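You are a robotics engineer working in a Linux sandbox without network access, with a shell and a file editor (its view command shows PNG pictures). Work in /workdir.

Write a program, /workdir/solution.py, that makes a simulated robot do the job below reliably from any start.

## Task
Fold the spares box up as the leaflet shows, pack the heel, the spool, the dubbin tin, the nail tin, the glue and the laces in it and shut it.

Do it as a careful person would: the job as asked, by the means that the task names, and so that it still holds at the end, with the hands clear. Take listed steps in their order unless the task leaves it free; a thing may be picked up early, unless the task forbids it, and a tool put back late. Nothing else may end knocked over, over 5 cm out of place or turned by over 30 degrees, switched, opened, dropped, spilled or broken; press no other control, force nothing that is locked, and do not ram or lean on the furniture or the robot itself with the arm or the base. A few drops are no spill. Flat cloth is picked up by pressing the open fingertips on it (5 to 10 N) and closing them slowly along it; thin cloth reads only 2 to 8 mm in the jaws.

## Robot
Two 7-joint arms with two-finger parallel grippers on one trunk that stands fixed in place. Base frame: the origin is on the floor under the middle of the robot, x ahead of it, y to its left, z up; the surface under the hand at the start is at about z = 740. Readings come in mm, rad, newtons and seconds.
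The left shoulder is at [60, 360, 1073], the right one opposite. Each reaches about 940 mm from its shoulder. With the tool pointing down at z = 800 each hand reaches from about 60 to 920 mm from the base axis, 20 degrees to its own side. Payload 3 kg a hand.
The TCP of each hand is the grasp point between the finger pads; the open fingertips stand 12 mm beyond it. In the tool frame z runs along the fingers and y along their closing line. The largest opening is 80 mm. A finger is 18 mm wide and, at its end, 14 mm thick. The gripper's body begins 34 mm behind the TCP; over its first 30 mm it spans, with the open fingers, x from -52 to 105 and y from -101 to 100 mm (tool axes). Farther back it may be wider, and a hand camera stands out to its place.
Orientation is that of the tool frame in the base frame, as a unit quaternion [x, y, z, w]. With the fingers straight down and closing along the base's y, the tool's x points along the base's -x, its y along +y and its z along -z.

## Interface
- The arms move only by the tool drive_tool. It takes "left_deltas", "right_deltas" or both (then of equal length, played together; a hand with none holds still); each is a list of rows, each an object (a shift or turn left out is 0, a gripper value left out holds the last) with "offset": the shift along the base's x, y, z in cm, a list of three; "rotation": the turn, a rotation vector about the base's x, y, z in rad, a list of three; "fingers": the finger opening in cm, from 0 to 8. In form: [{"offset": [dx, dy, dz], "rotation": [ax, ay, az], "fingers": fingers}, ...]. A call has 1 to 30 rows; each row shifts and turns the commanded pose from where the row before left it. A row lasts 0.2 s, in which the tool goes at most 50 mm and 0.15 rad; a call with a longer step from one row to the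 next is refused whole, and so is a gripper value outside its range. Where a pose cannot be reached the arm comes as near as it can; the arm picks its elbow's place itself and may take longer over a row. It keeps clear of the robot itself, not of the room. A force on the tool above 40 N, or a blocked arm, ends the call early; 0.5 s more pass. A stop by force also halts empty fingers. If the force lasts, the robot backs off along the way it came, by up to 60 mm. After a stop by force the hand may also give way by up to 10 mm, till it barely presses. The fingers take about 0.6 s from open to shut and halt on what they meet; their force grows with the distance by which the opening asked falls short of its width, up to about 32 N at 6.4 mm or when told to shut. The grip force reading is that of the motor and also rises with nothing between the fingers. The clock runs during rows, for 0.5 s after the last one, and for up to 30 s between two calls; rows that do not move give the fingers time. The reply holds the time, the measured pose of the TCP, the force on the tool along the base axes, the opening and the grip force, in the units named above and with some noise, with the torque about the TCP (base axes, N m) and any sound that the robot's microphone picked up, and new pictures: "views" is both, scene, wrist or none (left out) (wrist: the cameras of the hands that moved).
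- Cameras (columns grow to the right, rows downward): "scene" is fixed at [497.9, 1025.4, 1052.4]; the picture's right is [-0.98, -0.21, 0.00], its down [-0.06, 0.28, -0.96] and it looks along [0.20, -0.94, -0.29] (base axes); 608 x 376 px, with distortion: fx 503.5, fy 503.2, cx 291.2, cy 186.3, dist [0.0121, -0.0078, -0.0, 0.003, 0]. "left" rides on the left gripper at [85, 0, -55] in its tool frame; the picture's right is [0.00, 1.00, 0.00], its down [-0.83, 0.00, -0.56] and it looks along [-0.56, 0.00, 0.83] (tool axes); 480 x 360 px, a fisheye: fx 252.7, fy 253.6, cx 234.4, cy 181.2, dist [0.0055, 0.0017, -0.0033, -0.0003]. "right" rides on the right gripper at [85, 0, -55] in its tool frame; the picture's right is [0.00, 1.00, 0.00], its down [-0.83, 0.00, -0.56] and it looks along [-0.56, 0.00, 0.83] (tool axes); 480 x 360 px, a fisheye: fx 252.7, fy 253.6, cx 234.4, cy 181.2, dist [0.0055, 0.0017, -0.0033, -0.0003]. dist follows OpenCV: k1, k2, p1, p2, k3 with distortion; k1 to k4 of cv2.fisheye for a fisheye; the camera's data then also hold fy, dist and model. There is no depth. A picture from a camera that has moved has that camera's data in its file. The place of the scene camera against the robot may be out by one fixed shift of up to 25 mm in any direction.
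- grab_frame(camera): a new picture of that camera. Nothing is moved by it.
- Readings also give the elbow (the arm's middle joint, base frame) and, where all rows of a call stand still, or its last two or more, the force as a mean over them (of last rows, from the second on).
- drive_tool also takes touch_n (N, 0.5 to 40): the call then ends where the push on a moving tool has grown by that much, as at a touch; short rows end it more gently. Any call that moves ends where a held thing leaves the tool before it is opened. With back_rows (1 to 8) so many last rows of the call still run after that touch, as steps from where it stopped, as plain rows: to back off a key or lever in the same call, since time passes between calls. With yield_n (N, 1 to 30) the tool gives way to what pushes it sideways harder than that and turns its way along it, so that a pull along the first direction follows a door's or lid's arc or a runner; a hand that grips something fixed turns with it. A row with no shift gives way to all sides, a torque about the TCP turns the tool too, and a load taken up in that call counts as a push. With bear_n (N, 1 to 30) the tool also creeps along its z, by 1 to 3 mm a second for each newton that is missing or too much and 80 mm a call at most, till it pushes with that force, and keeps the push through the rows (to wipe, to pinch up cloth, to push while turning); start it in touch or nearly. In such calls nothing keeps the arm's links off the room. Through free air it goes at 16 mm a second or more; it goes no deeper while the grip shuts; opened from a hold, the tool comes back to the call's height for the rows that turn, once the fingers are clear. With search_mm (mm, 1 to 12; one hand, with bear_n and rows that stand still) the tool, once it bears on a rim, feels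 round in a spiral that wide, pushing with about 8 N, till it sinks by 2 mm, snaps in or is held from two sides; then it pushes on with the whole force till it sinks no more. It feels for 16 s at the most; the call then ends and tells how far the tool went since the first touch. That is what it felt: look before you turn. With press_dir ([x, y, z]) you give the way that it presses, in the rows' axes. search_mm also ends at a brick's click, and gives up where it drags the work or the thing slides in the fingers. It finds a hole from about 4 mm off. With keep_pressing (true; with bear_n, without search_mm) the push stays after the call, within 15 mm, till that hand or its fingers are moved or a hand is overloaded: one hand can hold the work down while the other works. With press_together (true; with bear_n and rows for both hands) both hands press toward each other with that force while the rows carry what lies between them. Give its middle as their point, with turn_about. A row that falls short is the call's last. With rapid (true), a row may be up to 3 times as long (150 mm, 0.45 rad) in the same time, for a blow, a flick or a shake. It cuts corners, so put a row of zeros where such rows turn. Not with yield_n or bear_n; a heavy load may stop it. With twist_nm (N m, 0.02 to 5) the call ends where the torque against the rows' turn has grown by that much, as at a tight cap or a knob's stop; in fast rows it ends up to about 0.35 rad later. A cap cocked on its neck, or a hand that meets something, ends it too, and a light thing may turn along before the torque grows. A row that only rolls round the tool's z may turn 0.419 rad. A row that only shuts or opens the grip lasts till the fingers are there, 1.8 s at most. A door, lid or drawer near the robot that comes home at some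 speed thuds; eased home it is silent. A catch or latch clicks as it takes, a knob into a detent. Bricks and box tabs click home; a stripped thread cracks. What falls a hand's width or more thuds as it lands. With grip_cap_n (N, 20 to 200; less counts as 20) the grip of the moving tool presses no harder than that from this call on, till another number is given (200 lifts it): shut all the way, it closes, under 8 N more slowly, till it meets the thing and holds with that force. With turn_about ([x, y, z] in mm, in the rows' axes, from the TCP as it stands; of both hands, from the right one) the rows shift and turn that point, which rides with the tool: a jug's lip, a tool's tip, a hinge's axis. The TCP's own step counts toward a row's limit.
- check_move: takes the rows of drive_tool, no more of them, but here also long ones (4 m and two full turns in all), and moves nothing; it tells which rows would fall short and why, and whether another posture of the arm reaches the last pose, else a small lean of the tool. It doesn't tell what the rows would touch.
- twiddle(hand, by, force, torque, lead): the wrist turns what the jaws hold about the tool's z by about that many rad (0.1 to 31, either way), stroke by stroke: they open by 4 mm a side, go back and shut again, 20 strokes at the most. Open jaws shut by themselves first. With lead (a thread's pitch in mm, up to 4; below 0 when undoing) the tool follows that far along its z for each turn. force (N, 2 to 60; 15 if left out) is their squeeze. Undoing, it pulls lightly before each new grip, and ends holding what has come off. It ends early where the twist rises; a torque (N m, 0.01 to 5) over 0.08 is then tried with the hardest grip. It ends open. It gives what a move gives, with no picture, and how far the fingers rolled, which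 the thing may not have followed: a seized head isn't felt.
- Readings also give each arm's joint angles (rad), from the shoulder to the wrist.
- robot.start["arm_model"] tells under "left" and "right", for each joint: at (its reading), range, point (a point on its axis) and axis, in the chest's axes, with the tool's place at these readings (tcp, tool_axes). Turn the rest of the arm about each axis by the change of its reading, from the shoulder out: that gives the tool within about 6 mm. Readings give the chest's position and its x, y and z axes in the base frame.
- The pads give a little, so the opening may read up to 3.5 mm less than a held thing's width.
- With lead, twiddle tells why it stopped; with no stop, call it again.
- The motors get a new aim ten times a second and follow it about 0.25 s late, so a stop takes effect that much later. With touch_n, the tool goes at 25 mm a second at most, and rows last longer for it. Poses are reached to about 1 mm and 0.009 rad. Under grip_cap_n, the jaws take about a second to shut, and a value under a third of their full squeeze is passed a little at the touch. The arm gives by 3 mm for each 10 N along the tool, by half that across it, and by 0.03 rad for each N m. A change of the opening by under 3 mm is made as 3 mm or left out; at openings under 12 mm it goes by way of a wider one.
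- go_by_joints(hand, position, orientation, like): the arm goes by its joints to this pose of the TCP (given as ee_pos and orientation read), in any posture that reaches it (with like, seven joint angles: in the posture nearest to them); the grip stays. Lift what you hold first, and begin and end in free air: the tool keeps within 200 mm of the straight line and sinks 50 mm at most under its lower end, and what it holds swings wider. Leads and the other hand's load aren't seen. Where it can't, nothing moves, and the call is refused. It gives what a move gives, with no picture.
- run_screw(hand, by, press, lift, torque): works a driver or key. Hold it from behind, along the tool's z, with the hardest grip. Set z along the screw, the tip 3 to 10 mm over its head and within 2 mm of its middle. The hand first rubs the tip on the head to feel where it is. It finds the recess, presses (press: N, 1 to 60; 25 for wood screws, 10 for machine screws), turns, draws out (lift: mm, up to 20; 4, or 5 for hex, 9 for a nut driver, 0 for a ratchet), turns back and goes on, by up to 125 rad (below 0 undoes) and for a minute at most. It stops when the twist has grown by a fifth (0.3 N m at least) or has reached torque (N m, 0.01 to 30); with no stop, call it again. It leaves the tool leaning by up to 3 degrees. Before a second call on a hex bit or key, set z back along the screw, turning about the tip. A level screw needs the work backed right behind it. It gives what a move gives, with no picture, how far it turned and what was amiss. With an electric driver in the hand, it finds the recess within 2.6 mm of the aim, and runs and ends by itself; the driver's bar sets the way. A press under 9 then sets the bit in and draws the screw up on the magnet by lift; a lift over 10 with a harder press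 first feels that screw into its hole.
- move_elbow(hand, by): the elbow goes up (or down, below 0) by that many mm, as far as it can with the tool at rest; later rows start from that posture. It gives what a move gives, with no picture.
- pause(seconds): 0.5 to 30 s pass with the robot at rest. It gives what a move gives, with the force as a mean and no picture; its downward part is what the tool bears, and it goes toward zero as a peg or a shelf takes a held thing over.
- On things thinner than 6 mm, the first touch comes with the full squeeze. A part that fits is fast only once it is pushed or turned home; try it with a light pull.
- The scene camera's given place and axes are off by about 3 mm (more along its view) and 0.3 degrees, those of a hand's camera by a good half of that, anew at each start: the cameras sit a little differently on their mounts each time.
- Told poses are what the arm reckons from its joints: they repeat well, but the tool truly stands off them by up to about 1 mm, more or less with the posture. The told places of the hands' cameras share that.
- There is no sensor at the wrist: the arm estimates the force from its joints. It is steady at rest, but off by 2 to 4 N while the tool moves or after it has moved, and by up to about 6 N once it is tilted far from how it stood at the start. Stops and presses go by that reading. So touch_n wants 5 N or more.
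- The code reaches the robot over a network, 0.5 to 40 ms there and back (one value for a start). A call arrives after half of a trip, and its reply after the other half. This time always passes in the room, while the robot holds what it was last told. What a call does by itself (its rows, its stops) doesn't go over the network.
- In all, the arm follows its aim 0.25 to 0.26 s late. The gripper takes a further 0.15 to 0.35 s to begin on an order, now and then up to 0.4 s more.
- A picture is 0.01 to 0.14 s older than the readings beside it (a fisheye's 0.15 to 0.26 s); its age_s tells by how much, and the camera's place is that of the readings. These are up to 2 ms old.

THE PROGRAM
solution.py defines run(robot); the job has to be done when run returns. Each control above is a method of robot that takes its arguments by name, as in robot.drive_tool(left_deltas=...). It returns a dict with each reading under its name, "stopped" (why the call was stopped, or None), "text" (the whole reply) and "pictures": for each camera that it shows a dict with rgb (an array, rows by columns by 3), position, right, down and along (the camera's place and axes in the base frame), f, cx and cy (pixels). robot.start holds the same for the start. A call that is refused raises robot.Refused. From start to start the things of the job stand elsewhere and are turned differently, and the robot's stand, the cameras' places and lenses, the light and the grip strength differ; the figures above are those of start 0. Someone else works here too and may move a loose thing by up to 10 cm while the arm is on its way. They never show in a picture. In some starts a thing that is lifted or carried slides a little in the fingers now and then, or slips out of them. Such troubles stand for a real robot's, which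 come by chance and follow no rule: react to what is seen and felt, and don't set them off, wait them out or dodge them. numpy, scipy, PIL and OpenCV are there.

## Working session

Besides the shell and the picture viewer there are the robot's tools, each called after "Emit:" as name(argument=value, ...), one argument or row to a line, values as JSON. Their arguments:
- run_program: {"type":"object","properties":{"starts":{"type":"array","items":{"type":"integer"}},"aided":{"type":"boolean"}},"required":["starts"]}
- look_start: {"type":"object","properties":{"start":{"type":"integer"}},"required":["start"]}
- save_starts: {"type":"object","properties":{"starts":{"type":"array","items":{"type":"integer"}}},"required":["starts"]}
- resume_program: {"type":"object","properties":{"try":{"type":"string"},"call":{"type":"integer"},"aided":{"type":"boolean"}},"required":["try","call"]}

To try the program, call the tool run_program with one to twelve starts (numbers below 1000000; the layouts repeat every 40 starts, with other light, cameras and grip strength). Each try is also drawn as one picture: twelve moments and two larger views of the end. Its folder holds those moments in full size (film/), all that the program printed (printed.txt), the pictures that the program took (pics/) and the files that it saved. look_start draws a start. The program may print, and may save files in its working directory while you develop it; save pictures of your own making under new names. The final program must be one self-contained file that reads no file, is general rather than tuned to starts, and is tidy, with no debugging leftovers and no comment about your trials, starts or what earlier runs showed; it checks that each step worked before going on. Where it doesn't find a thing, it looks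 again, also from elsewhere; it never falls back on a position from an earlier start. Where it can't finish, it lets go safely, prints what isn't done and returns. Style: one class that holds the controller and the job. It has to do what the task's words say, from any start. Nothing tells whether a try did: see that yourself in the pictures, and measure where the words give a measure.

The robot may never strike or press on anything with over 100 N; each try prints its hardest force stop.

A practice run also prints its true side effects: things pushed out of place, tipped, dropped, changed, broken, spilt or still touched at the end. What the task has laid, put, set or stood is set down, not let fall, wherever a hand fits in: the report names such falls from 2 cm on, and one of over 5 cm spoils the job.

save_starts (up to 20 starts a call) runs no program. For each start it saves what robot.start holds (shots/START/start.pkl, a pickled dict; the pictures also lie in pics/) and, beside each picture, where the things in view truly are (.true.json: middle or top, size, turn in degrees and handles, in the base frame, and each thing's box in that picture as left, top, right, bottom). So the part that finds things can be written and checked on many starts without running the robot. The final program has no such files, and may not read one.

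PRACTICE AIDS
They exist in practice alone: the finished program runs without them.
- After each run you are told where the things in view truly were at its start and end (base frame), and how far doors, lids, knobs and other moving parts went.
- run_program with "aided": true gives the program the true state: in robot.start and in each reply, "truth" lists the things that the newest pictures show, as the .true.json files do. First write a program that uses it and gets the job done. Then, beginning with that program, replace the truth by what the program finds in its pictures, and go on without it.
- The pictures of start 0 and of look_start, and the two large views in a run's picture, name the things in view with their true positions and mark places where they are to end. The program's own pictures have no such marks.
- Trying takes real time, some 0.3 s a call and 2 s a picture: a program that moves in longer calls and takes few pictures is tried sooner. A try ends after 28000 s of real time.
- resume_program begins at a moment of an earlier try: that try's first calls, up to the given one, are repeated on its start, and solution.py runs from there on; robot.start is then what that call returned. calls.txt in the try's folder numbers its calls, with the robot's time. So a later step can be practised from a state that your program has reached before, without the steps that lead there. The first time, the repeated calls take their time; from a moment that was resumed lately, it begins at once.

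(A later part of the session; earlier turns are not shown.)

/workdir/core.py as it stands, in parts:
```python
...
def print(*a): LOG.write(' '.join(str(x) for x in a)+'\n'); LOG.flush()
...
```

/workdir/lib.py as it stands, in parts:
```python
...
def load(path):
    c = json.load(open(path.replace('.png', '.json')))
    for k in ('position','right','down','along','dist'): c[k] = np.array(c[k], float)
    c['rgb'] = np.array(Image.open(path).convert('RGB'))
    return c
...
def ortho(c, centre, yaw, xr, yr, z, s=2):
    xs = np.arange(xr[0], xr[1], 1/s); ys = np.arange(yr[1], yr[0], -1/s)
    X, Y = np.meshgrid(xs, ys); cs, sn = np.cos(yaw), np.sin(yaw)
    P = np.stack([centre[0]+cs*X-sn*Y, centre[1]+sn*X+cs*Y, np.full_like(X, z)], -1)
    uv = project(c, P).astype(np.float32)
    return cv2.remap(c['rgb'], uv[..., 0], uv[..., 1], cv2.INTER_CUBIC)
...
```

```bash
cd /workdir && cat core.py && cat e6.py && cat mk.sh last.sh && cat lib.py
```

```text
import numpy as np, time
from scipy.spatial.transform import Rotation as Rot
DOWN = np.diag([-1., 1., -1.])
rad = np.radians
LOG = open('log.txt', 'w')
def print(*a): LOG.write(' '.join(str(x) for x in a)+'\n'); LOG.flush()
np.set_printoptions(precision=1, suppress=True, linewidth=200)
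def rot(axis, deg):
    a = np.array({'x': (1,0,0), 'y': (0,1,0), 'z': (0,0,1)}[axis] if isinstance(axis, str) else axis, float)
    return Rot.from_rotvec(a/np.linalg.norm(a)*rad(deg)).as_matrix()
def V(*a): return np.array(a, float)
class Core:
    def __init__(s, robot):
        s.robot = robot; s.r = robot.start; s.aim = {}; s.T = {}
        for h in ('left', 'right'): s.sync(h)
        s.take(robot.start)
        s.c = V(0,0,0); s.B = np.eye(3)
    def take(s, r):
        s.r = r
        for t in r.get('truth', []): s.T[t['name'].replace('spares box ', '')] = t
        return r
    def frame(s):
        b = s.T['spares box']; s.c = V(b['centre'][0], b['centre'][1], 740); s.B = rot('z', b['yaw'])
    def W(s, u, v, z): return s.c + s.B @ V(u, v, z)
    def L(s, p): return s.B.T @ (np.array(p) - s.c)
    def pose(s, h): return np.array(s.r[h+'_ee_pos']), Rot.from_quat(s.r[h+'_orientation']).as_matrix()
    def force(s, h): return np.array(s.r[h+'_ft_force'])
    def sync(s, h): s.aim[h] = s.pose(h)
    def drive(s, ways, mm=40, ang=.13, f=None, hold=0, **kw):
        rows = {h: [] for h in ways}
        for i in range(len(next(iter(ways.values())))):
            seg = {}; n = 1
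            for h, w in ways.items():
                p, R = w[i]; p0, R0 = s.aim[h]
                d = np.array(p) - p0; a = Rot.from_matrix(R @ R0.T).as_rotvec()
                seg[h] = d, a; s.aim[h] = np.array(p, float), R
                n = max(n, int(np.ceil(max(np.linalg.norm(d)/mm, np.linalg.norm(a)/ang)-1e-6)))
            for h, (d, a) in seg.items():
                rows[h] += [{'offset': list(d/n/10), 'rotation': list(a/n)} for _ in range(n)]
        for h in rows:
            rows[h] += [{'offset': [0,0,0]} for _ in range(hold)]
            if f is not None: rows[h][0]['fingers'] = f/10
        n = len(next(iter(rows.values())))
        views = kw.pop('views', None)
        for i in range(0, n, 30):
            k = dict(kw)
            if views and i+30 >= n: k['views'] = views
            s.take(s.robot.drive_tool(**{h+'_deltas': r[i:i+30] for h, r in rows.items()}, **k))
            if s.r['stopped']:
                if 'as was asked' not in s.r['stopped']: print('  STOP', s.r['stopped'])
                break
        if s.r['stopped'] or 'bear_n' in kw or 'yield_n' in kw:
            for h in ways: s.sync(h)
        return s.r
    def go(s, h, p, R=None, **kw):
        return s.drive({h: [(p, s.aim[h][1] if R is None else R)]}, **kw)
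    def by(s, h, d, **kw): return s.go(h, s.aim[h][0]+np.array(d), **kw)
    def tip(s, h, p, R, off=(0,0,12), **kw): return s.go(h, np.array(p) - R @ np.array(off, float), R, **kw)
    def look(s, cam='scene'): 
        r = s.robot.grab_frame(camera=cam)
        for t in r.get('truth', []): s.T[t['name'].replace('spares box ', '')] = t
        return r
    def angles(s):
        return ' '.join(''.join(w[0] for w in n.split()).upper()+('d' if n=='lid' else 'l' if n=='lid flap' else '')+'=%.1f' % t['now'] for n, t in sorted(s.T.items()) if abs(t.get('now', 0)) > .4)
    def log(s, tag, h):
        b = s.T.get('spares box', {})
        print(tag, h[0], 'tcp', s.L(s.pose(h)[0]), 'F', s.B.T@s.force(h), 'S' if s.r['stopped'] else '', '|', s.angles(), '|', '%d %d %d y%d t%d' % (*b['centre'], b['yaw'], b['tilt']) if b else '', s.r.get('sound', ''))

    def hold(s, g, p, R, n=20, f=0):
        s.tip(g, s.W(p[0], p[1], 60), s.B@R, f=f); s.tip(g, s.W(p[0], p[1], 12), s.B@R)
        s.by(g, (0,0,-20), touch_n=5, mm=3)
        s.by(g, (0,0,0), bear_n=n, keep_pressing=True, hold=3, press_dir=[0,0,-1])
    def pad(s, out, R0, beta, w, p):
        R = rot(np.cross(out, Z), -beta) @ R0
        return s.W(*p) - s.B @ R @ (V(0,0,12) + R0.T @ (out*w/2)), s.B @ R
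    def peel(s, h, hinge, out, L, R0, N=10, top=50, w=50):
        def P(a, r): return hinge + (out*np.cos(rad(a)) + Z*np.sin(rad(a)))*r
        s.go(h, *s.pad(out, R0, 6, w, P(0, L+4)+Z*70), f=w)
        s.go(h, *s.pad(out, R0, 6, w, P(0, L+4)+Z*7))
        s.by(h, (0,0,-20), touch_n=5, mm=2)
        s.by(h, (0,0,.2)); s.by(h, s.B@-out*10, touch_n=5, mm=1.5); s.log('edge', h)
        s.by(h, (0,0,0), bear_n=N, press_dir=list(s.B@-out), keep_pressing=True, hold=2)
        for a0, a1 in ((0, top/2), (top/2, top)):
            p0, R = s.aim[h]
            s.drive({h: [(p0 + s.B@(P(a, L)-P(a0, L)), R) for a in np.linspace(a0, a1, 7)[1:]]}, bear_n=N, press_dir=list(s.B@(hinge-P((a0+a1)/2, 1))), keep_pressing=True); s.log('peel', h)
        s.by(h, s.B@(out*25+Z*5), mm=8); s.log('off', h)
    def bend(s, h, hinge, out, r, R0, a0, a1, w=50, enter=True, **kw):
        def Q(a, gap=0): return hinge + (out*np.cos(rad(a)) + Z*np.sin(rad(a)))*r + (out*np.sin(rad(a)) - Z*np.cos(rad(a)))*(1.5+gap)
        def beta(a): return np.clip(95-a, 0, 32)
        if enter:
            s.go(h, *s.pad(out, R0, beta(a0), w, Q(a0)+out*30+Z*5))
        s.drive({h: [s.pad(out, R0, beta(a), w, Q(a)) for a in np.linspace(a0, a1, int(abs(a1-a0)/7)+2)]}, mm=10, **kw)
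Z = V(0,0,1)
def run(robot):
    s = Core(robot); s.frame(); t0 = time.time()
    comp, mm = {547: (5, 2), 512: (7, 2), 645: (5, 5)}[int(s.c[0])]
    s.go('left', s.W(-60, 200, 200), s.B @ DOWN, views='wrist')
    s.hold('right', (-140, -75), rot('x', 20) @ rot('z', 90) @ DOWN, n=22)
    h, hinge, out, L, w, R0 = 'left', V(-146, 83.5, 1.5), V(0,1,0), 59.5, 60, DOWN
    def P(a, r): return hinge + (out*np.cos(rad(a)) + Z*np.sin(rad(a)))*r
    s.go(h, *s.pad(out, R0, 4.5, w, P(0, L+4)+Z*70), f=w)
    s.go(h, *s.pad(out, R0, 4.5, w, P(0, L+4)+Z*7))
    s.by(h, (0,0,-20), touch_n=5, mm=2)
    s.by(h, s.B@-out*10, touch_n=6, mm=1.5); s.log('edge', h)
    e = s.L(s.aim[h][0]) - s.L(s.pad(out, R0, 4.5, w, P(0, L))[0]); print(e)
    def way(a, c): return s.pad(out, R0, min(4.5+a*.6, 32), w, P(a, L-c)+e)
    s.go(h, *way(0, comp), mm=2, hold=1); s.log('comp', h)
    for a in range(0, 110, 11):
        s.drive({h: [way(b, np.interp(b, [0, 45, 110], [comp, comp*.85, 2.5])) for b in np.linspace(a, a+11, 4)[1:]]}, mm=mm*1.5); s.log(f'{a+11}', h)
        if s.T['left back ear']['now'] < a-10: return
        if a == 77: robot.pause(seconds=10)
    s.by(h, s.B@V(0,25,15), mm=5); s.log('off', h)
    s.by(h, s.B@V(0,15,30), hold=20); s.log('later', h)
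#!/bin/sh
cat core.py "$1" > solution.py; python3 -m py_compile solution.py
#!/bin/sh
d=$(ls -d runs/* | tail -${1:-1}); for x in $d; do echo $x; cat $x/log.txt | cut -c1-${2:-230}; done
import numpy as np, cv2, json, glob, pickle
from PIL import Image
def load(path):
    c = json.load(open(path.replace('.png', '.json')))
    for k in ('position','right','down','along','dist'): c[k] = np.array(c[k], float)
    c['rgb'] = np.array(Image.open(path).convert('RGB'))
    return c
def project(c, P):
    d = np.asarray(P, float) - c['position']
    x, y, z = d @ c['right'], d @ c['down'], d @ c['along']
    k = c['dist']
    if c['model'] == 'fisheye':
        r = np.hypot(x, y); t = np.arctan2(r, z); t2 = t*t
        s = t*(1+t2*(k[0]+t2*(k[1]+t2*(k[2]+t2*k[3]))))/np.maximum(r, 1e-9)
        u, v = x*s, y*s
        bad = t > 1.2
    else:
        zz = np.maximum(z, 1e-6); a, b = x/zz, y/zz; r2 = a*a+b*b
        g = 1+r2*(k[0]+r2*(k[1]+r2*k[4]))
        u = a*g+2*k[2]*a*b+k[3]*(r2+2*a*a); v = b*g+k[2]*(r2+2*b*b)+2*k[3]*a*b
        bad = (z <= 0) | (r2 > 1.5)
    out = np.stack([c['f']*u+c['cx'], c['fy']*v+c['cy']], -1)
    out[bad] = -1000
    return out
def ortho(c, centre, yaw, xr, yr, z, s=2):
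    xs = np.arange(xr[0], xr[1], 1/s); ys = np.arange(yr[1], yr[0], -1/s)
    X, Y = np.meshgrid(xs, ys); cs, sn = np.cos(yaw), np.sin(yaw)
    P = np.stack([centre[0]+cs*X-sn*Y, centre[1]+sn*X+cs*Y, np.full_like(X, z)], -1)
    uv = project(c, P).astype(np.float32)
    return cv2.remap(c['rgb'], uv[..., 0], uv[..., 1], cv2.INTER_CUBIC)
def grid(im, xr, yr, s, step=10):
    im = im.copy()
    for x in range(int(np.ceil(xr[0]/step))*step, xr[1], step):
        u = int((x-xr[0])*s); cv2.line(im, (u, 0), (u, 8), (255,255,0), 1)
        if x % (2*step) == 0: cv2.putText(im, str(x), (u-10, 20), 0, .35, (255,255,0), 1)
        for y in range(int(np.ceil(yr[0]/step))*step, yr[1], step):
            v = int((yr[1]-y)*s)
            if 0 <= v < im.shape[0] and u < im.shape[1]: im[v, u] = (0, 0, 255)
    for y in range(int(np.ceil(yr[0]/step))*step, yr[1], step):
        v = int((yr[1]-y)*s); cv2.line(im, (0, v), (8, v), (255,255,0), 1)
        if y % (2*step) == 0: cv2.putText(im, str(y), (10, v+4), 0, .35, (255,255,0), 1)
    return im
```

```bash
cd /workdir && ls; ls runs; ls shots/25 shots/25/pics; cat shots/25/pics/000_left.true.json | head -c 6000
```

```text
__pycache__
core.py
e1.py
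e2.py
e3.py
e4.py
e5.py
e6.py
e7.py
last.sh
lib.py
mk.sh
pics
runs
shots
solution.py
start0
v
003_start0
004_start25
005_start25
006_start25
007_start20
007_start25
007_start30
008_start25
008_start30
009_start25
010_start20
010_start25
010_start30
011_start20
shots/25:
pics
start.pkl

shots/25/pics:
000_left.json
000_left.png
000_left.true.json
000_right.json
000_right.png
000_right.true.json
000_scene.json
000_scene.png
000_scene.true.json
{"time_s": 0.0, "things": [{"name": "spares box", "centre": [547.0, 175.0, 741.0], "size": [223.0, 173.0, 3.0], "yaw": 4.0, "tilt": 0, "foot_top_z": [740.0, 743.0], "box": [154, -79, 389, 126]}, {"name": "heel", "centre": [661.0, -84.0, 748.0], "size": [53.0, 50.0, 16.0], "yaw": -75.0, "tilt": 0, "foot_top_z": [740.0, 756.0], "box": [46, 100, 92, 149]}, {"name": "spares box inside", "top": [547.0, 176.0, 743.0], "size": [196.0, 136.0], "yaw": 4.0}, {"name": "spool", "centre": [450.0, -274.0, 751.0], "size": [36.0, 36.0, 22.0], "yaw": -110.0, "tilt": 0, "foot_top_z": [740.0, 762.0]}, {"name": "dubbin tin", "centre": [614.0, -225.0, 748.0], "size": [47.0, 47.0, 17.0], "yaw": 166.0, "tilt": 0, "foot_top_z": [740.0, 757.0], "box": [-15, 86, 17, 127]}, {"name": "nail tin", "centre": [803.0, -208.0, 748.0], "size": [47.0, 47.0, 17.0], "yaw": -138.0, "tilt": 0, "foot_top_z": [740.0, 757.0], "box": [31, 191, 57, 218]}, {"name": "glue", "centre": [492.0, -135.0, 749.0], "size": [60.0, 30.0, 18.0], "yaw": 87.0, "tilt": 0, "foot_top_z": [740.0, 758.0], "box": [-7, -15, 56, 41]}, {"name": "laces", "centre": [698.0, -216.0, 749.0], "size": [60.0, 30.0, 18.0], "yaw": -7.0, "tilt": 0, "foot_top_z": [740.0, 758.0], "box": [4, 131, 34, 173]}, {"name": "spares box right side", "centre": [685.0, 185.0, 741.0], "moves": "turns", "axis": [0.08, -1.0, 0.0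], "pivot": [658.0, 183.0, 741.0], "now": 0.0, "shut_open": [90.0, 0.0], "box": [202, 107, 342, 157]}, {"name": "spares box right front ear", "centre": [693.0, 73.0, 741.0], "handles": [[690.0, 50.0, 741.0]], "moves": "turns", "axis": [-1.0, -0.08, 0.0], "pivot": [691.0, 102.0, 741.0], "now": -0.0, "shut_open": [90.0, 0.0], "box": [156, 119, 209, 157]}, {"name": "spares box front wall", "centre": [555.0, 62.0, 741.0], "moves": "turns", "axis": [-1.0, -0.08, 0.0], "pivot": [553.0, 88.0, 741.0], "now": -0.0, "shut_open": [90.0, 0.0], "box": [92, -72, 212, 128]}, {"name": "spares box wall top", "centre": [558.0, 32.0, 741.0], "moves": "turns", "axis": [-1.0, -0.08, 0.0], "pivot": [557.0, 35.0, 741.0], "now": -0.0, "shut_open": [90.0, 0.0], "box": [87, -64, 182, 125]}, {"name": "spares box inner wall", "centre": [560.0, 3.0, 741.0], "handles": [[561.0, -16.0, 741.0]], "moves": "turns", "axis": [-1.0, -0.08, 0.0], "pivot": [558.0, 29.0, 741.0], "now": -0.0, "shut_open": [90.0, 0.0], "box": [45, -63, 178, 131]}, {"name": "spares box right back ear", "centre": [676.0, 297.0, 741.0], "handles": [[670.0, 319.0, 741.0]], "moves": "turns", "axis": [1.0, 0.08, 0.0], "pivot": [679.0, 268.0, 741.0], "now": 0.0, "shut_open": [90.0, 0.0], "box": [333, 110, 382, 149]}, {"name": "leaflet", "centre": [904.0, 130.0, 873.0], "size": [420.0, 193.0, 265.0], "yaw": -90.0, "tilt": 0, "foot_top_z": [740.0, 1005.0], "box": [84, 206, 381, 338]}, {"name": "spares box back wall", "centre": [538.0, 287.0, 741.0], "moves": "turns", "axis": [1.0, 0.08, 0.0], "pivot": [540.0, 261.0, 741.0], "now": -0.0, "shut_open": [90.0, 0.0], "box": [305, -79, 438, 123]}]}
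```

View /workdir/start0/pics/000_scene.png

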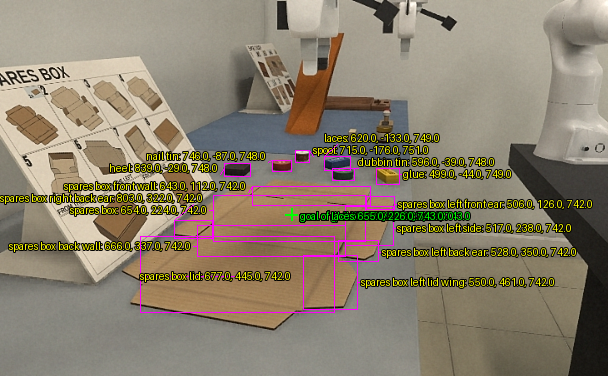

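```bash
cd /workdir && ls v | head -50; cat e7.py; cat runs/011_start20/log.txt; cat runs/011_start20/printed.txt | tail -40
```

```text
a.png
left.png
m_left0.png
m_left1.png
m_scene0.png
m_scene1.png
right.png
scene.png
def run(robot):
    s = Core(robot); s.frame(); h = 'left'
    hinge, out = V(-137, 83.5, 1.5), V(0,1,0)
    R = s.B @ rot('z', -90) @ DOWN
    def Q(a, r=42): return s.W(*(hinge + (out*np.cos(rad(a)) + Z*np.sin(rad(a)))*r + (out*np.sin(rad(a)) - Z*np.cos(rad(a)))*1.5 + out*8.5))
    s.tip(h, s.W(-137, 150, 100), R, f=0)
    s.tip(h, s.W(-137, 150, 42), R)
    def arc(a0, a1, **kw): s.drive({h: [(Q(a)+Z*12, R) for a in np.linspace(a0, a1, int(abs(a1-a0)/10)+2)]}, mm=8, **kw)
    for a, wait in ((110, 0), (110, 20), (130, 0), (150, 0), (170, 0), (170, 10)):
        arc(90, a, hold=2); s.log(f'at {a}', h)
        if wait: robot.pause(seconds=wait)
        arc(a, 90); s.tip(h, s.W(-137, 140, 42), R, mm=6, hold=2); s.log('off', h)
    s.take(robot.pause(seconds=15)); s.log('later', h)
at 110 l tcp [-136.9   80.    53.5] F [1.3 1.6 1.2]  | LBE=108.3 | 646 107 742 y-9 t0 
off l tcp [-136.5  139.9   54.2] F [ 0.6 -0.8  0.8]  | LBE=58.6 | 646 107 742 y-9 t0 
at 110 l tcp [-136.2   79.4   53.3] F [ 0.8  1.1 -0.5]  | LBE=109.4 | 646 107 742 y-9 t0 
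off l tcp [-136.6  140.1   53.7] F [-0.2 -0.4  0.6]  | LBE=63.9 | 647 107 742 y-9 t0 
at 130 l tcp [-137.    65.7   45.6] F [0.2 0.3 1.6]  | LBE=131.6 | 647 107 742 y-9 t0 
off l tcp [-136.4  138.9   53.3] F [ 1.5 -0.4  0.2]  | LBE=70.1 | 647 107 742 y-9 t0 
at 150 l tcp [-136.7   55.5   34.7] F [ 1.1  1.5 -0.5]  | LBE=152.6 | 647 108 742 y-9 t0 
off l tcp [-136.2  138.3   52.9] F [ 1.7 -0.2  0.2]  | LBE=79.7 | 647 108 742 y-9 t0 
at 170 l tcp [-136.1   49.    21.5] F [ 2.5 -0.8  2.1]  | LBE=172.0 | 647 108 742 y-9 t0 
off l tcp [-136.1  137.8   52.3] F [ 0.4 -0.1 -0.1]  | LBE=90.9 | 647 108 742 y-9 t0 
at 170 l tcp [-136.4   48.8   21.3] F [-0.8  0.7  4.8]  | LBE=172.0 | 647 108 742 y-9 t0 
off l tcp [-136.1  137.3   51.6] F [ 0.3 -0.4  0.1]  | LBE=103.6 | 647 108 742 y-9 t0 
later l tcp [-136.3  137.3   51.7] F [ 0.8 -0.1  0.1]  | LBE=103.6 | 647 108 742 y-9 t0 
```

```bash
cd /workdir
python3 - <<'EOF'
import json,glob,numpy as np,pickle
for i in range(40):
    T={}
    for f in glob.glob(f'shots/{i}/pics/*.true.json'):
        for t in json.load(open(f))['things']: T[t['name']]=t
    b=T['spares box']; l=T.get('leaflet')
    st=pickle.load(open(f'shots/{i}/start.pkl','rb'))
    its=[T[n]['centre'] for n in ('heel','spool','dubbin tin','nail tin','glue','laces') if n in T]
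    its=np.array(its)
    print(i,'box',b['centre'][:2],b['yaw'],'leaf',l and (l['centre'][:2],l['yaw']),'items',len(its),'x',its[:,0].min(),its[:,0].max(),'y',its[:,1].min(),its[:,1].max(),'L',np.round(st['left_ee_pos']),[n for n in T if n not in ('heel','spool','dubbin tin','nail tin','glue','laces','leaflet') and not n.startswith('spares')][:2])
EOF
```

```text
0 box [654.0, 224.0] -6.0 leaf None items 6 x 499.0 839.0 y -176.0 -29.0 L [ 598.  327. 1007.] []
1 box [683.0, 195.0] 14.0 leaf None items 6 x 563.0 847.0 y -217.0 18.0 L [543. 193. 981.] []
2 box [638.0, 190.0] -3.0 leaf None items 6 x 513.0 783.0 y -238.0 -52.0 L [ 564.  262. 1028.] []
3 box [567.0, 226.0] 7.0 leaf None items 6 x 480.0 783.0 y -199.0 63.0 L [606. 237. 976.] []
4 box [564.0, 179.0] 9.0 leaf None items 6 x 379.0 749.0 y -232.0 -85.0 L [ 503.  142. 1044.] []
5 box [629.0, 131.0] -20.0 leaf None items 6 x 504.0 871.0 y -282.0 -86.0 L [ 668.  152. 1074.] ['cream jar', 'suede eraser']
6 box [614.0, 285.0] 8.0 leaf None items 6 x 499.0 842.0 y -179.0 13.0 L [ 628.  293. 1068.] []
7 box [684.0, 288.0] -8.0 leaf None items 6 x 559.0 859.0 y -195.0 -19.0 L [ 530.  254. 1030.] ['suede eraser']
8 box [594.0, 320.0] 35.0 leaf None items 6 x 454.0 779.0 y -181.0 68.0 L [512. 253. 994.] []
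9 box [539.0, 170.0] -9.0 leaf None items 6 x 413.0 800.0 y -288.0 -71.0 L [ 625.  261. 1004.] []
10 box [665.0, 183.0] -12.0 leaf None items 6 x 484.0 859.0 y -173.0 56.0 L [602. 300. 975.] ['suede eraser', 'cream jar']
11 box [550.0, 210.0] 6.0 leaf None items 6 x 458.0 811.0 y -225.0 23.0 L [ 492.  232. 1008.] []
12 box [694.0, 210.0] 8.0 leaf None items 6 x 552.0 884.0 y -215.0 -68.0 L [ 649.  196. 1059.] ['suede eraser', 'cream jar']
13 box [622.0, 129.0] -13.0 leaf None items 6 x 523.0 820.0 y -284.0 -104.0 L [ 547.  183. 1072.] []
14 box [535.0, 218.0] 18.0 leaf None items 6 x 411.0 740.0 y -200.0 -3.0 L [ 499.  227. 1050.] []
15 box [613.0, 236.0] 6.0 leaf None items 6 x 546.0 831.0 y -275.0 -44.0 L [ 571.  210. 1014.] []
16 box [568.0, 99.0] 14.0 leaf ([927.0, 195.0], -88.0) items 6 x 446.0 862.0 y -278.0 -49.0 L [648. 160. 998.] []
17 box [630.0, 200.0] -3.0 leaf None items 6 x 558.0 899.0 y -187.0 12.0 L [ 637.  176. 1078.] ['cream jar']
18 box [613.0, 248.0] 20.0 leaf None items 6 x 522.0 822.0 y -247.0 35.0 L [618. 243. 987.] []
19 box [543.0, 214.0] 27.0 leaf None items 6 x 412.0 845.0 y -213.0 -53.0 L [ 562.  259. 1041.] ['suede eraser']
20 box [645.0, 107.0] -8.0 leaf None items 6 x 574.0 899.0 y -376.0 -179.0 L [ 656.  137. 1081.] []
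21 box [633.0, 287.0] -7.0 leaf None items 6 x 495.0 855.0 y -182.0 35.0 L [ 603.  353. 1064.] []
22 box [475.0, 246.0] 11.0 leaf ([778.0, 244.0], -88.0) items 6 x 330.0 678.0 y -233.0 -14.0 L [ 612.  307. 1077.] []
23 box [653.0, 227.0] -13.0 leaf None items 6 x 567.0 870.0 y -162.0 53.0 L [507. 204. 991.] ['suede eraser']
24 box [652.0, 199.0] -18.0 leaf None items 6 x 604.0 858.0 y -249.0 14.0 L [ 546.  264. 1034.] []
25 box [547.0, 175.0] 4.0 leaf ([904.0, 130.0], -90.0) items 6 x 450.0 803.0 y -274.0 -84.0 L [649. 136. 972.] []
26 box [590.0, 222.0] 25.0 leaf None items 6 x 468.0 816.0 y -164.0 -10.0 L [ 566.  256. 1020.] []
27 box [529.0, 229.0] -5.0 leaf None items 6 x 443.0 849.0 y -299.0 -57.0 L [ 560.  216. 1018.] []
28 box [589.0, 115.0] -1.0 leaf None items 6 x 457.0 664.0 y -266.0 -51.0 L [629. 116. 995.] []
29 box [565.0, 246.0] -28.0 leaf None items 6 x 451.0 823.0 y -220.0 -12.0 L [ 497.  259. 1023.] []
30 box [512.0, 126.0] 11.0 leaf None items 6 x 404.0 706.0 y -304.0 -129.0 L [550. 150. 983.] []
31 box [592.0, 272.0] -1.0 leaf None items 6 x 562.0 860.0 y -216.0 22.0 L [517. 235. 984.] []
32 box [637.0, 309.0] -23.0 leaf None items 6 x 530.0 793.0 y -202.0 46.0 L [ 601.  310. 1010.] []
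33 box [515.0, 254.0] 22.0 leaf None items 6 x 408.0 732.0 y -225.0 -18.0 L [ 463.  269. 1079.] ['suede eraser']
34 box [494.0, 253.0] 28.0 leaf ([850.0, 234.0], -89.0) items 6 x 409.0 745.0 y -231.0 24.0 L [ 622.  282. 1038.] []
35 box [679.0, 185.0] 39.0 leaf None items 6 x 601.0 917.0 y -294.0 -79.0 L [ 629.  191. 1023.] []
36 box [647.0, 155.0] -11.0 leaf None items 6 x 548.0 812.0 y -324.0 -102.0 L [562. 147. 978.] []
37 box [570.0, 224.0] 17.0 leaf None items 6 x 545.0 886.0 y -139.0 49.0 L [597. 236. 988.] []
38 box [507.0, 212.0] 1.0 leaf None items 6 x 400.0 785.0 y -232.0 -48.0 L [ 505.  161. 1059.] []
39 box [605.0, 193.0] 0.0 leaf None items 6 x 438.0 717.0 y -171.0 52.0 L [666. 212. 987.] ['suede eraser', 'cream jar']
```

```bash
cd /workdir && cat > topview.py <<'EOF'
import sys,json,numpy as np,cv2
from lib import *
ids=[int(a) for a in sys.argv[2:]]
rows=[]
xr,yr=(200,1150),(-600,750)
for i in ids:
    ims=[ortho(load(f'shots/{i}/pics/000_{c}.png'),(0,0),0,xr,yr,740,.3) for c in ('scene','left','right')]
    H,W=ims[0].shape[:2]
    ys=np.linspace(yr[1],yr[0],H)[:,None]*np.ones((1,W))
    w=np.where((ys>0)[...,None],ims[1],ims[2]); w=np.where(w.sum(2,keepdims=True)>0,w,ims[0])
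    for im in (w,):
        for x in range(200,1150,100): cv2.line(im,(int((x-200)*.3),0),(int((x-200)*.3),6),(255,255,0)); cv2.putText(im,str(x//100),(int((x-200)*.3),16),0,.35,(255,255,0))
        for y in range(-600,750,100): cv2.putText(im,str(y//100),(0,int((750-y)*.3)),0,.35,(255,255,0))
        cv2.putText(im,f'#{i}',(200,35),0,.5,(255,0,0),2)
    rows.append(w)
n=5
while len(rows)%n: rows.append(np.zeros_like(rows[0]))
Image.fromarray(np.vstack([np.hstack(rows[k:k+n]) for k in range(0,len(rows),n)])).save(sys.argv[1])
EOF
python3 topview.py v/a.png 0 1 7 8 12 16 20 22 32 35
```

```text
(no output)
```

View /workdir/v/a.png

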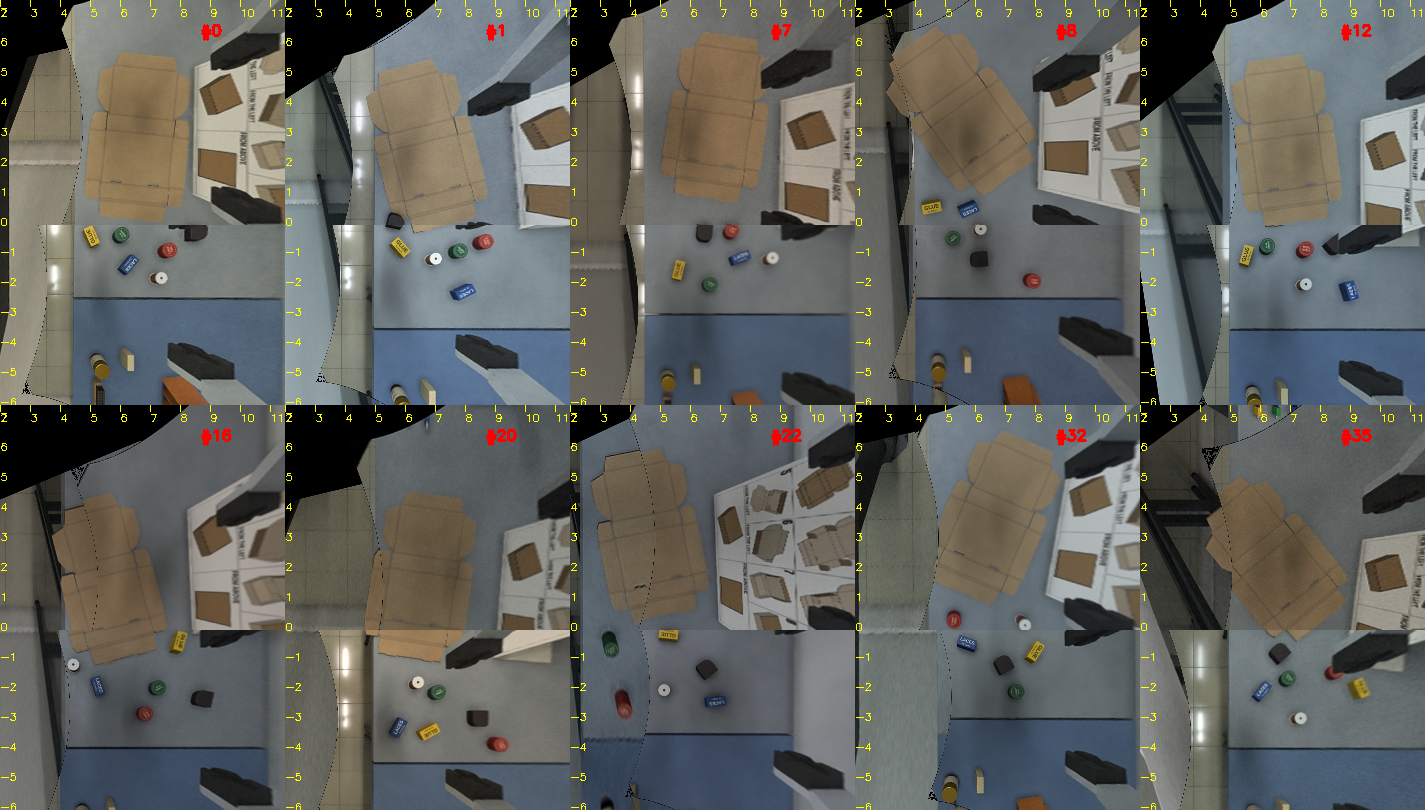

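```bash
cd /workdir && for d in runs/009_start25 runs/010_start25 runs/010_start30 runs/010_start20; do echo $d; cut -c1-150 $d/log.txt | head -16; done; python3 - <<'EOF'
import pickle
st=pickle.load(open('/workdir/shots/25/start.pkl','rb'))
print(st.keys()); import pprint
for h in ('left',):
    pprint.pprint(st['arm_model'][h],width=200,compact=True)
print(st['text'][:1500])
EOF
```

```text
runs/009_start25
hold r tcp [-137.1  -68.4   17.1] F [-3.1 -5.  20.1]  | LFE=0.5 | 547 175 742 y4 t0 
edge l tcp [-147.9  118.2   16.7] F [ 0.4 -0.9  1.2] S | LFE=0.6 | 547 175 742 y4 t0 
peel l tcp [-147.7  107.9   41.5] F [ 0.3  1.5 -1.1]  | LBE=4.0 LFE=0.6 | 547 175 742 y5 t0 
peel l tcp [-147.6   79.6   53.1] F [ 1.   0.5 -1.3]  | LBE=4.0 LFE=0.6 | 547 175 742 y5 t0 
off l tcp [-148.   104.3   58. ] F [ 0.4 -1.3  1.6]  | LBE=4.0 LFE=0.6 | 547 175 742 y5 t0 
to 70 l tcp [-147.    83.5   67.4] F [0.7 0.4 0.5]  | LBE=4.0 LFE=0.6 | 547 175 742 y5 t0 
back l tcp [-147.1  107.1   53.1] F [ 1.9 -1.3  1.1]  | LBE=4.0 LFE=0.6 | 547 175 742 y5 t0 
to 90 l tcp [-147.1   60.7   63.1] F [ 1.7 -1.6  0.3]  | LBE=4.0 LFE=0.6 | 547 175 742 y5 t0 
held l tcp [-147.    60.9   63.1] F [ 1.8 -1.5  0.3]  | LBE=4.1 LFE=0.6 | 547 175 742 y5 t0 
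back l tcp [-147.2   94.6   65. ] F [2.2 0.1 0.8]  | LBE=4.1 LFE=0.6 | 547 175 742 y5 t0 
to 110 l tcp [-146.5   48.2   60.8] F [ 2.2 18.1  3.2]  | LBE=4.1 LFE=0.9 | 548 174 742 y5 t0 
back l tcp [-147.1   73.7   67.1] F [ 1.8 -2.3  0.6]  | LBE=4.1 LFE=0.9 | 548 174 742 y5 t0 
hold r tcp [ 80.3 -43.4  17.8] F [-7.5 -5.3 20.3]  | LBE=4.1 LFE=0.9 RFE=0.8 | 548 174 741 y5 t0 
free l tcp [-135.1   84.    44.6] F [ 2.2 -0.1  1.7]  | LBE=4.1 LFE=0.9 RFE=0.8 | 548 174 741 y5 t0 
side 0 l tcp [-121.1   83.4   45. ] F [ 1.   0.2 -0.2]  | LBE=4.1 LFE=0.9 RFE=0.8 | 548 174 741 y5 t0 
side 5 l tcp [-118.1   84.    49.4] F [ 1.8 -0.  -0.8]  | LBE=4.1 LFE=0.9 RFE=0.8 | 548 174 741 y5 t0 
runs/010_start25
edge l tcp [-146.5  112.7   16.1] F [1.6 0.5 0.9] S | LFE=1.0 | 547 175 742 y4 t0 
[-0.5 -1.3  0.3]
comp l tcp [-146.1  111.6   15.7] F [ 1.3 10.   1.2]  | LFE=1.0 | 547 175 742 y4 t0 
11 l tcp [-146.3  112.4   30.3] F [-0.4  8.   1.7]  | LBE=10.7 LFE=1.0 | 547 175 742 y5 t0 
22 l tcp [-145.5  111.6   43.8] F [0.7 8.3 1.3]  | LBE=20.7 LFE=1.0 | 547 175 742 y4 t0 
33 l tcp [-146.1  105.4   55.3] F [ 1.8 -1.4 -0.5]  | LBE=4.1 LFE=1.0 | 547 175 742 y4 t0 
runs/010_start30
edge l tcp [-146.8  114.5   15.2] F [ 0.3 -0.3 -1.2] S |  | 512 126 742 y11 t0 
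[-0.8  0.5 -0.6]
  STOP stopped in row 4 (left hand): the arm was blocked (hand on something outside); the commanded pose is now the measured one
comp l tcp [-147.1  113.8   15.4] F [-1.8  1.8 -1.1] S |  | 512 126 742 y11 t0 
11 l tcp [-146.2  111.5   29. ] F [-0.1  8.6 -0.7]  | LBE=9.8 LFE=1.1 | 513 123 742 y11 t0 
22 l tcp [-146.1  110.9   42.4] F [-2.7  8.2  1.3]  | LBE=20.0 LFE=1.1 | 513 123 742 y11 t0 
33 l tcp [-146.2  109.3   54.2] F [-0.5  9.5  2.8]  | LBE=29.7 LFE=1.1 | 513 123 742 y11 t0 
44 l tcp [-146.2  106.    65.7] F [-1.3  9.4  6.2]  | LBE=40.2 LFE=1.1 | 513 123 742 y11 t0 
55 l tcp [-146.3   99.3   73.2] F [-2.5  9.9  8.7]  | LBE=50.1 LFE=1.1 | 513 123 742 y11 t0 
66 l tcp [-146.2   90.6   79.5] F [-2.1  9.4 13.1]  | LBE=60.8 LFE=1.1 | 513 123 742 y11 t0 
77 l tcp [-146.3   79.7   84.4] F [-0.5  6.8 15.2]  | LBE=72.6 LFE=1.1 | 513 123 741 y11 t0 
88 l tcp [-146.3   68.1   87.1] F [-2.5  2.7 15.6]  | LBE=84.2 LFE=1.1 | 513 123 741 y11 t0 
99 l tcp [-146.4   55.4   87.1] F [-2.9 -0.8 17.6]  | LBE=97.1 LFE=1.1 | 513 123 741 y11 t0 
110 l tcp [-147.    45.6   79.9] F [-1.1  0.7 -0.6]  | LBE=109.2 LFE=1.1 | 513 123 742 y11 t0 
off l tcp [-147.2   70.4   95.2] F [ 0.1 -0.  -1.6]  | LBE=56.6 LFE=1.1 | 513 123 742 y11 t0 
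later l tcp [-147.5   85.1  125. ] F [-2.2 -1.  -3.2]  | LBE=56.6 LFE=1.1 | 513 123 742 y11 t0 
runs/010_start20
edge l tcp [-146.4  116.5   16.1] F [ 0.2 -0.1 -0.6] S | LS=-0.5 | 645 108 742 y-8 t0 
[-0.4  2.4  0.3]
comp l tcp [-146.2  114.9   15.8] F [1.3 7.4 0.2]  | LS=-0.5 | 645 108 742 y-8 t0 
11 l tcp [-146.1  115.7   29.8] F [0.1 7.3 0.3]  | LBE=10.6 LS=-0.6 | 645 107 742 y-8 t0 
22 l tcp [-145.2  114.9   44. ] F [1.6 6.2 0.8]  | LBE=21.6 LS=-0.5 | 646 107 742 y-9 t0 
33 l tcp [-145.6  112.6   56.3] F [0.6 6.4 1.2]  | LBE=32.0 | 646 107 742 y-9 t0 
44 l tcp [-145.5  108.4   67.8] F [1.9 5.1 2.5]  | LBE=43.0 | 646 107 742 y-9 t0 
55 l tcp [-145.6  101.6   75.1] F [1.  5.9 4.5]  | LBE=52.6 | 646 107 742 y-9 t0 
66 l tcp [-145.6   91.9   81.1] F [0.7 5.  6.9]  | LBE=63.7 | 646 107 742 y-9 t0 
77 l tcp [-145.8   82.    85. ] F [-0.   2.9  6.9]  | LBE=74.3 | 646 107 742 y-9 t0 
88 l tcp [-145.8   69.6   87.4] F [0.6 1.  7.7]  | LBE=86.6 | 646 107 742 y-9 t0 
99 l tcp [-146.5   57.8   83.4] F [0.8 1.7 0.6]  | LBE=99.7 | 646 107 742 y-9 t0 
110 l tcp [-145.6   47.4   81. ] F [ 0.8  1.9 -1.1]  | LBE=110.6 LS=-0.5 | 646 107 742 y-9 t0 
off l tcp [-146.1   72.2   95.5] F [ 1.  -0.1 -0.6]  | LBE=56.5 LS=-0.5 | 646 107 742 y-9 t0 
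later l tcp [-146.3   86.6  125.8] F [1.4 0.5 0.3]  | LBE=56.5 LS=-0.5 | 646 107 742 y-9 t0 
dict_keys(['stopped', 'text', 'time_s', 'left_ee_pos', 'left_orientation', 'left_ft_force', 'left_wrist_torque', 'left_width', 'left_gripper_force', 'left_joint angles', 'left_elbow', 'right_ee_pos', 'right_orientation', 'right_ft_force', 'right_wrist_torque', 'right_width', 'right_gripper_force', 'right_joint angles', 'right_elbow', 'chest position', 'chest axes', 'pictures', 'arm_model'])
{'at': [0.25639, 0.3468, 0.11729, 1.8668, -0.04957, 0.92974, 0.39584],
 'axis': [[0.0, 0.0, -1.0], [0.2535, 0.9673, 0.0], [-0.3288, 0.0862, -0.9405], [0.3582, 0.9328, -0.0398], [-0.7399, 0.3096, 0.5972], [0.3859, 0.9225, -0.0001], [-0.0009, 0.0004, 1.0]],
 'point': [[60.0, 360.0, 0.0], [60.0, 360.0, 0.0], [163.9, 332.8, 297.2], [236.0, 303.9, 269.3], [567.1, 169.8, 106.1], [567.1, 169.8, 106.1], [648.4, 135.8, -0.8]],
 'range': [[-2.86234, 2.86234], [-1.72788, 1.72788], [-2.86234, 2.86234], [0.10472, 3.03687], [-2.86234, 2.86234], [-0.57596, 3.12414], [-3.64774, 2.07694]],
 'slides': [False, False, False, False, False, False, False],
 'tcp': [648.5, 135.7, -100.8],
 'tool_axes': [[-1.0, 0.0004, -0.0009], [0.0004, 1.0, -0.0004], [0.0009, -0.0004, -1.0]]}
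time_s: 0.0
left_ee_pos: [648.6, 135.8, 972.3]
left_orientation: [0.0, 1.0, 0.0, 0.001]
left_ft_force: [0.0, 0.0, 0.0]
left_wrist_torque: [0.0, 0.0, 0.0]
left_width: 80.0
left_gripper_force: 0.1
left_joint angles: [0.257, 0.347, 0.117, 1.868, -0.049, 0.93, 0.396]
left_elbow: [236.1, 304.0, 1342.1]
right_ee_pos: [588.5, -286.5, 1055.2]
right_orientation: [0.001, 1.0, 0.001, 0.0]
right_ft_force: [0.0, 0.0, 0.0]
right_wrist_torque: [0.0, 0.0, 0.0]
right_width: 80.0
right_gripper_force: 0.0
right_joint angles: [0.091, -0.026, 0.047, 2.142, 0.003, 1.025, 0.138]
right_elbow: [134.1, -349.1, 1391.1]
chest position: [0.0, -0.1, 1073.0]
chest axes: [[1.0, 0.0, 0.0], [0.0, 1.0, 0.0], [0.0, 0.0, 1.0]]
```

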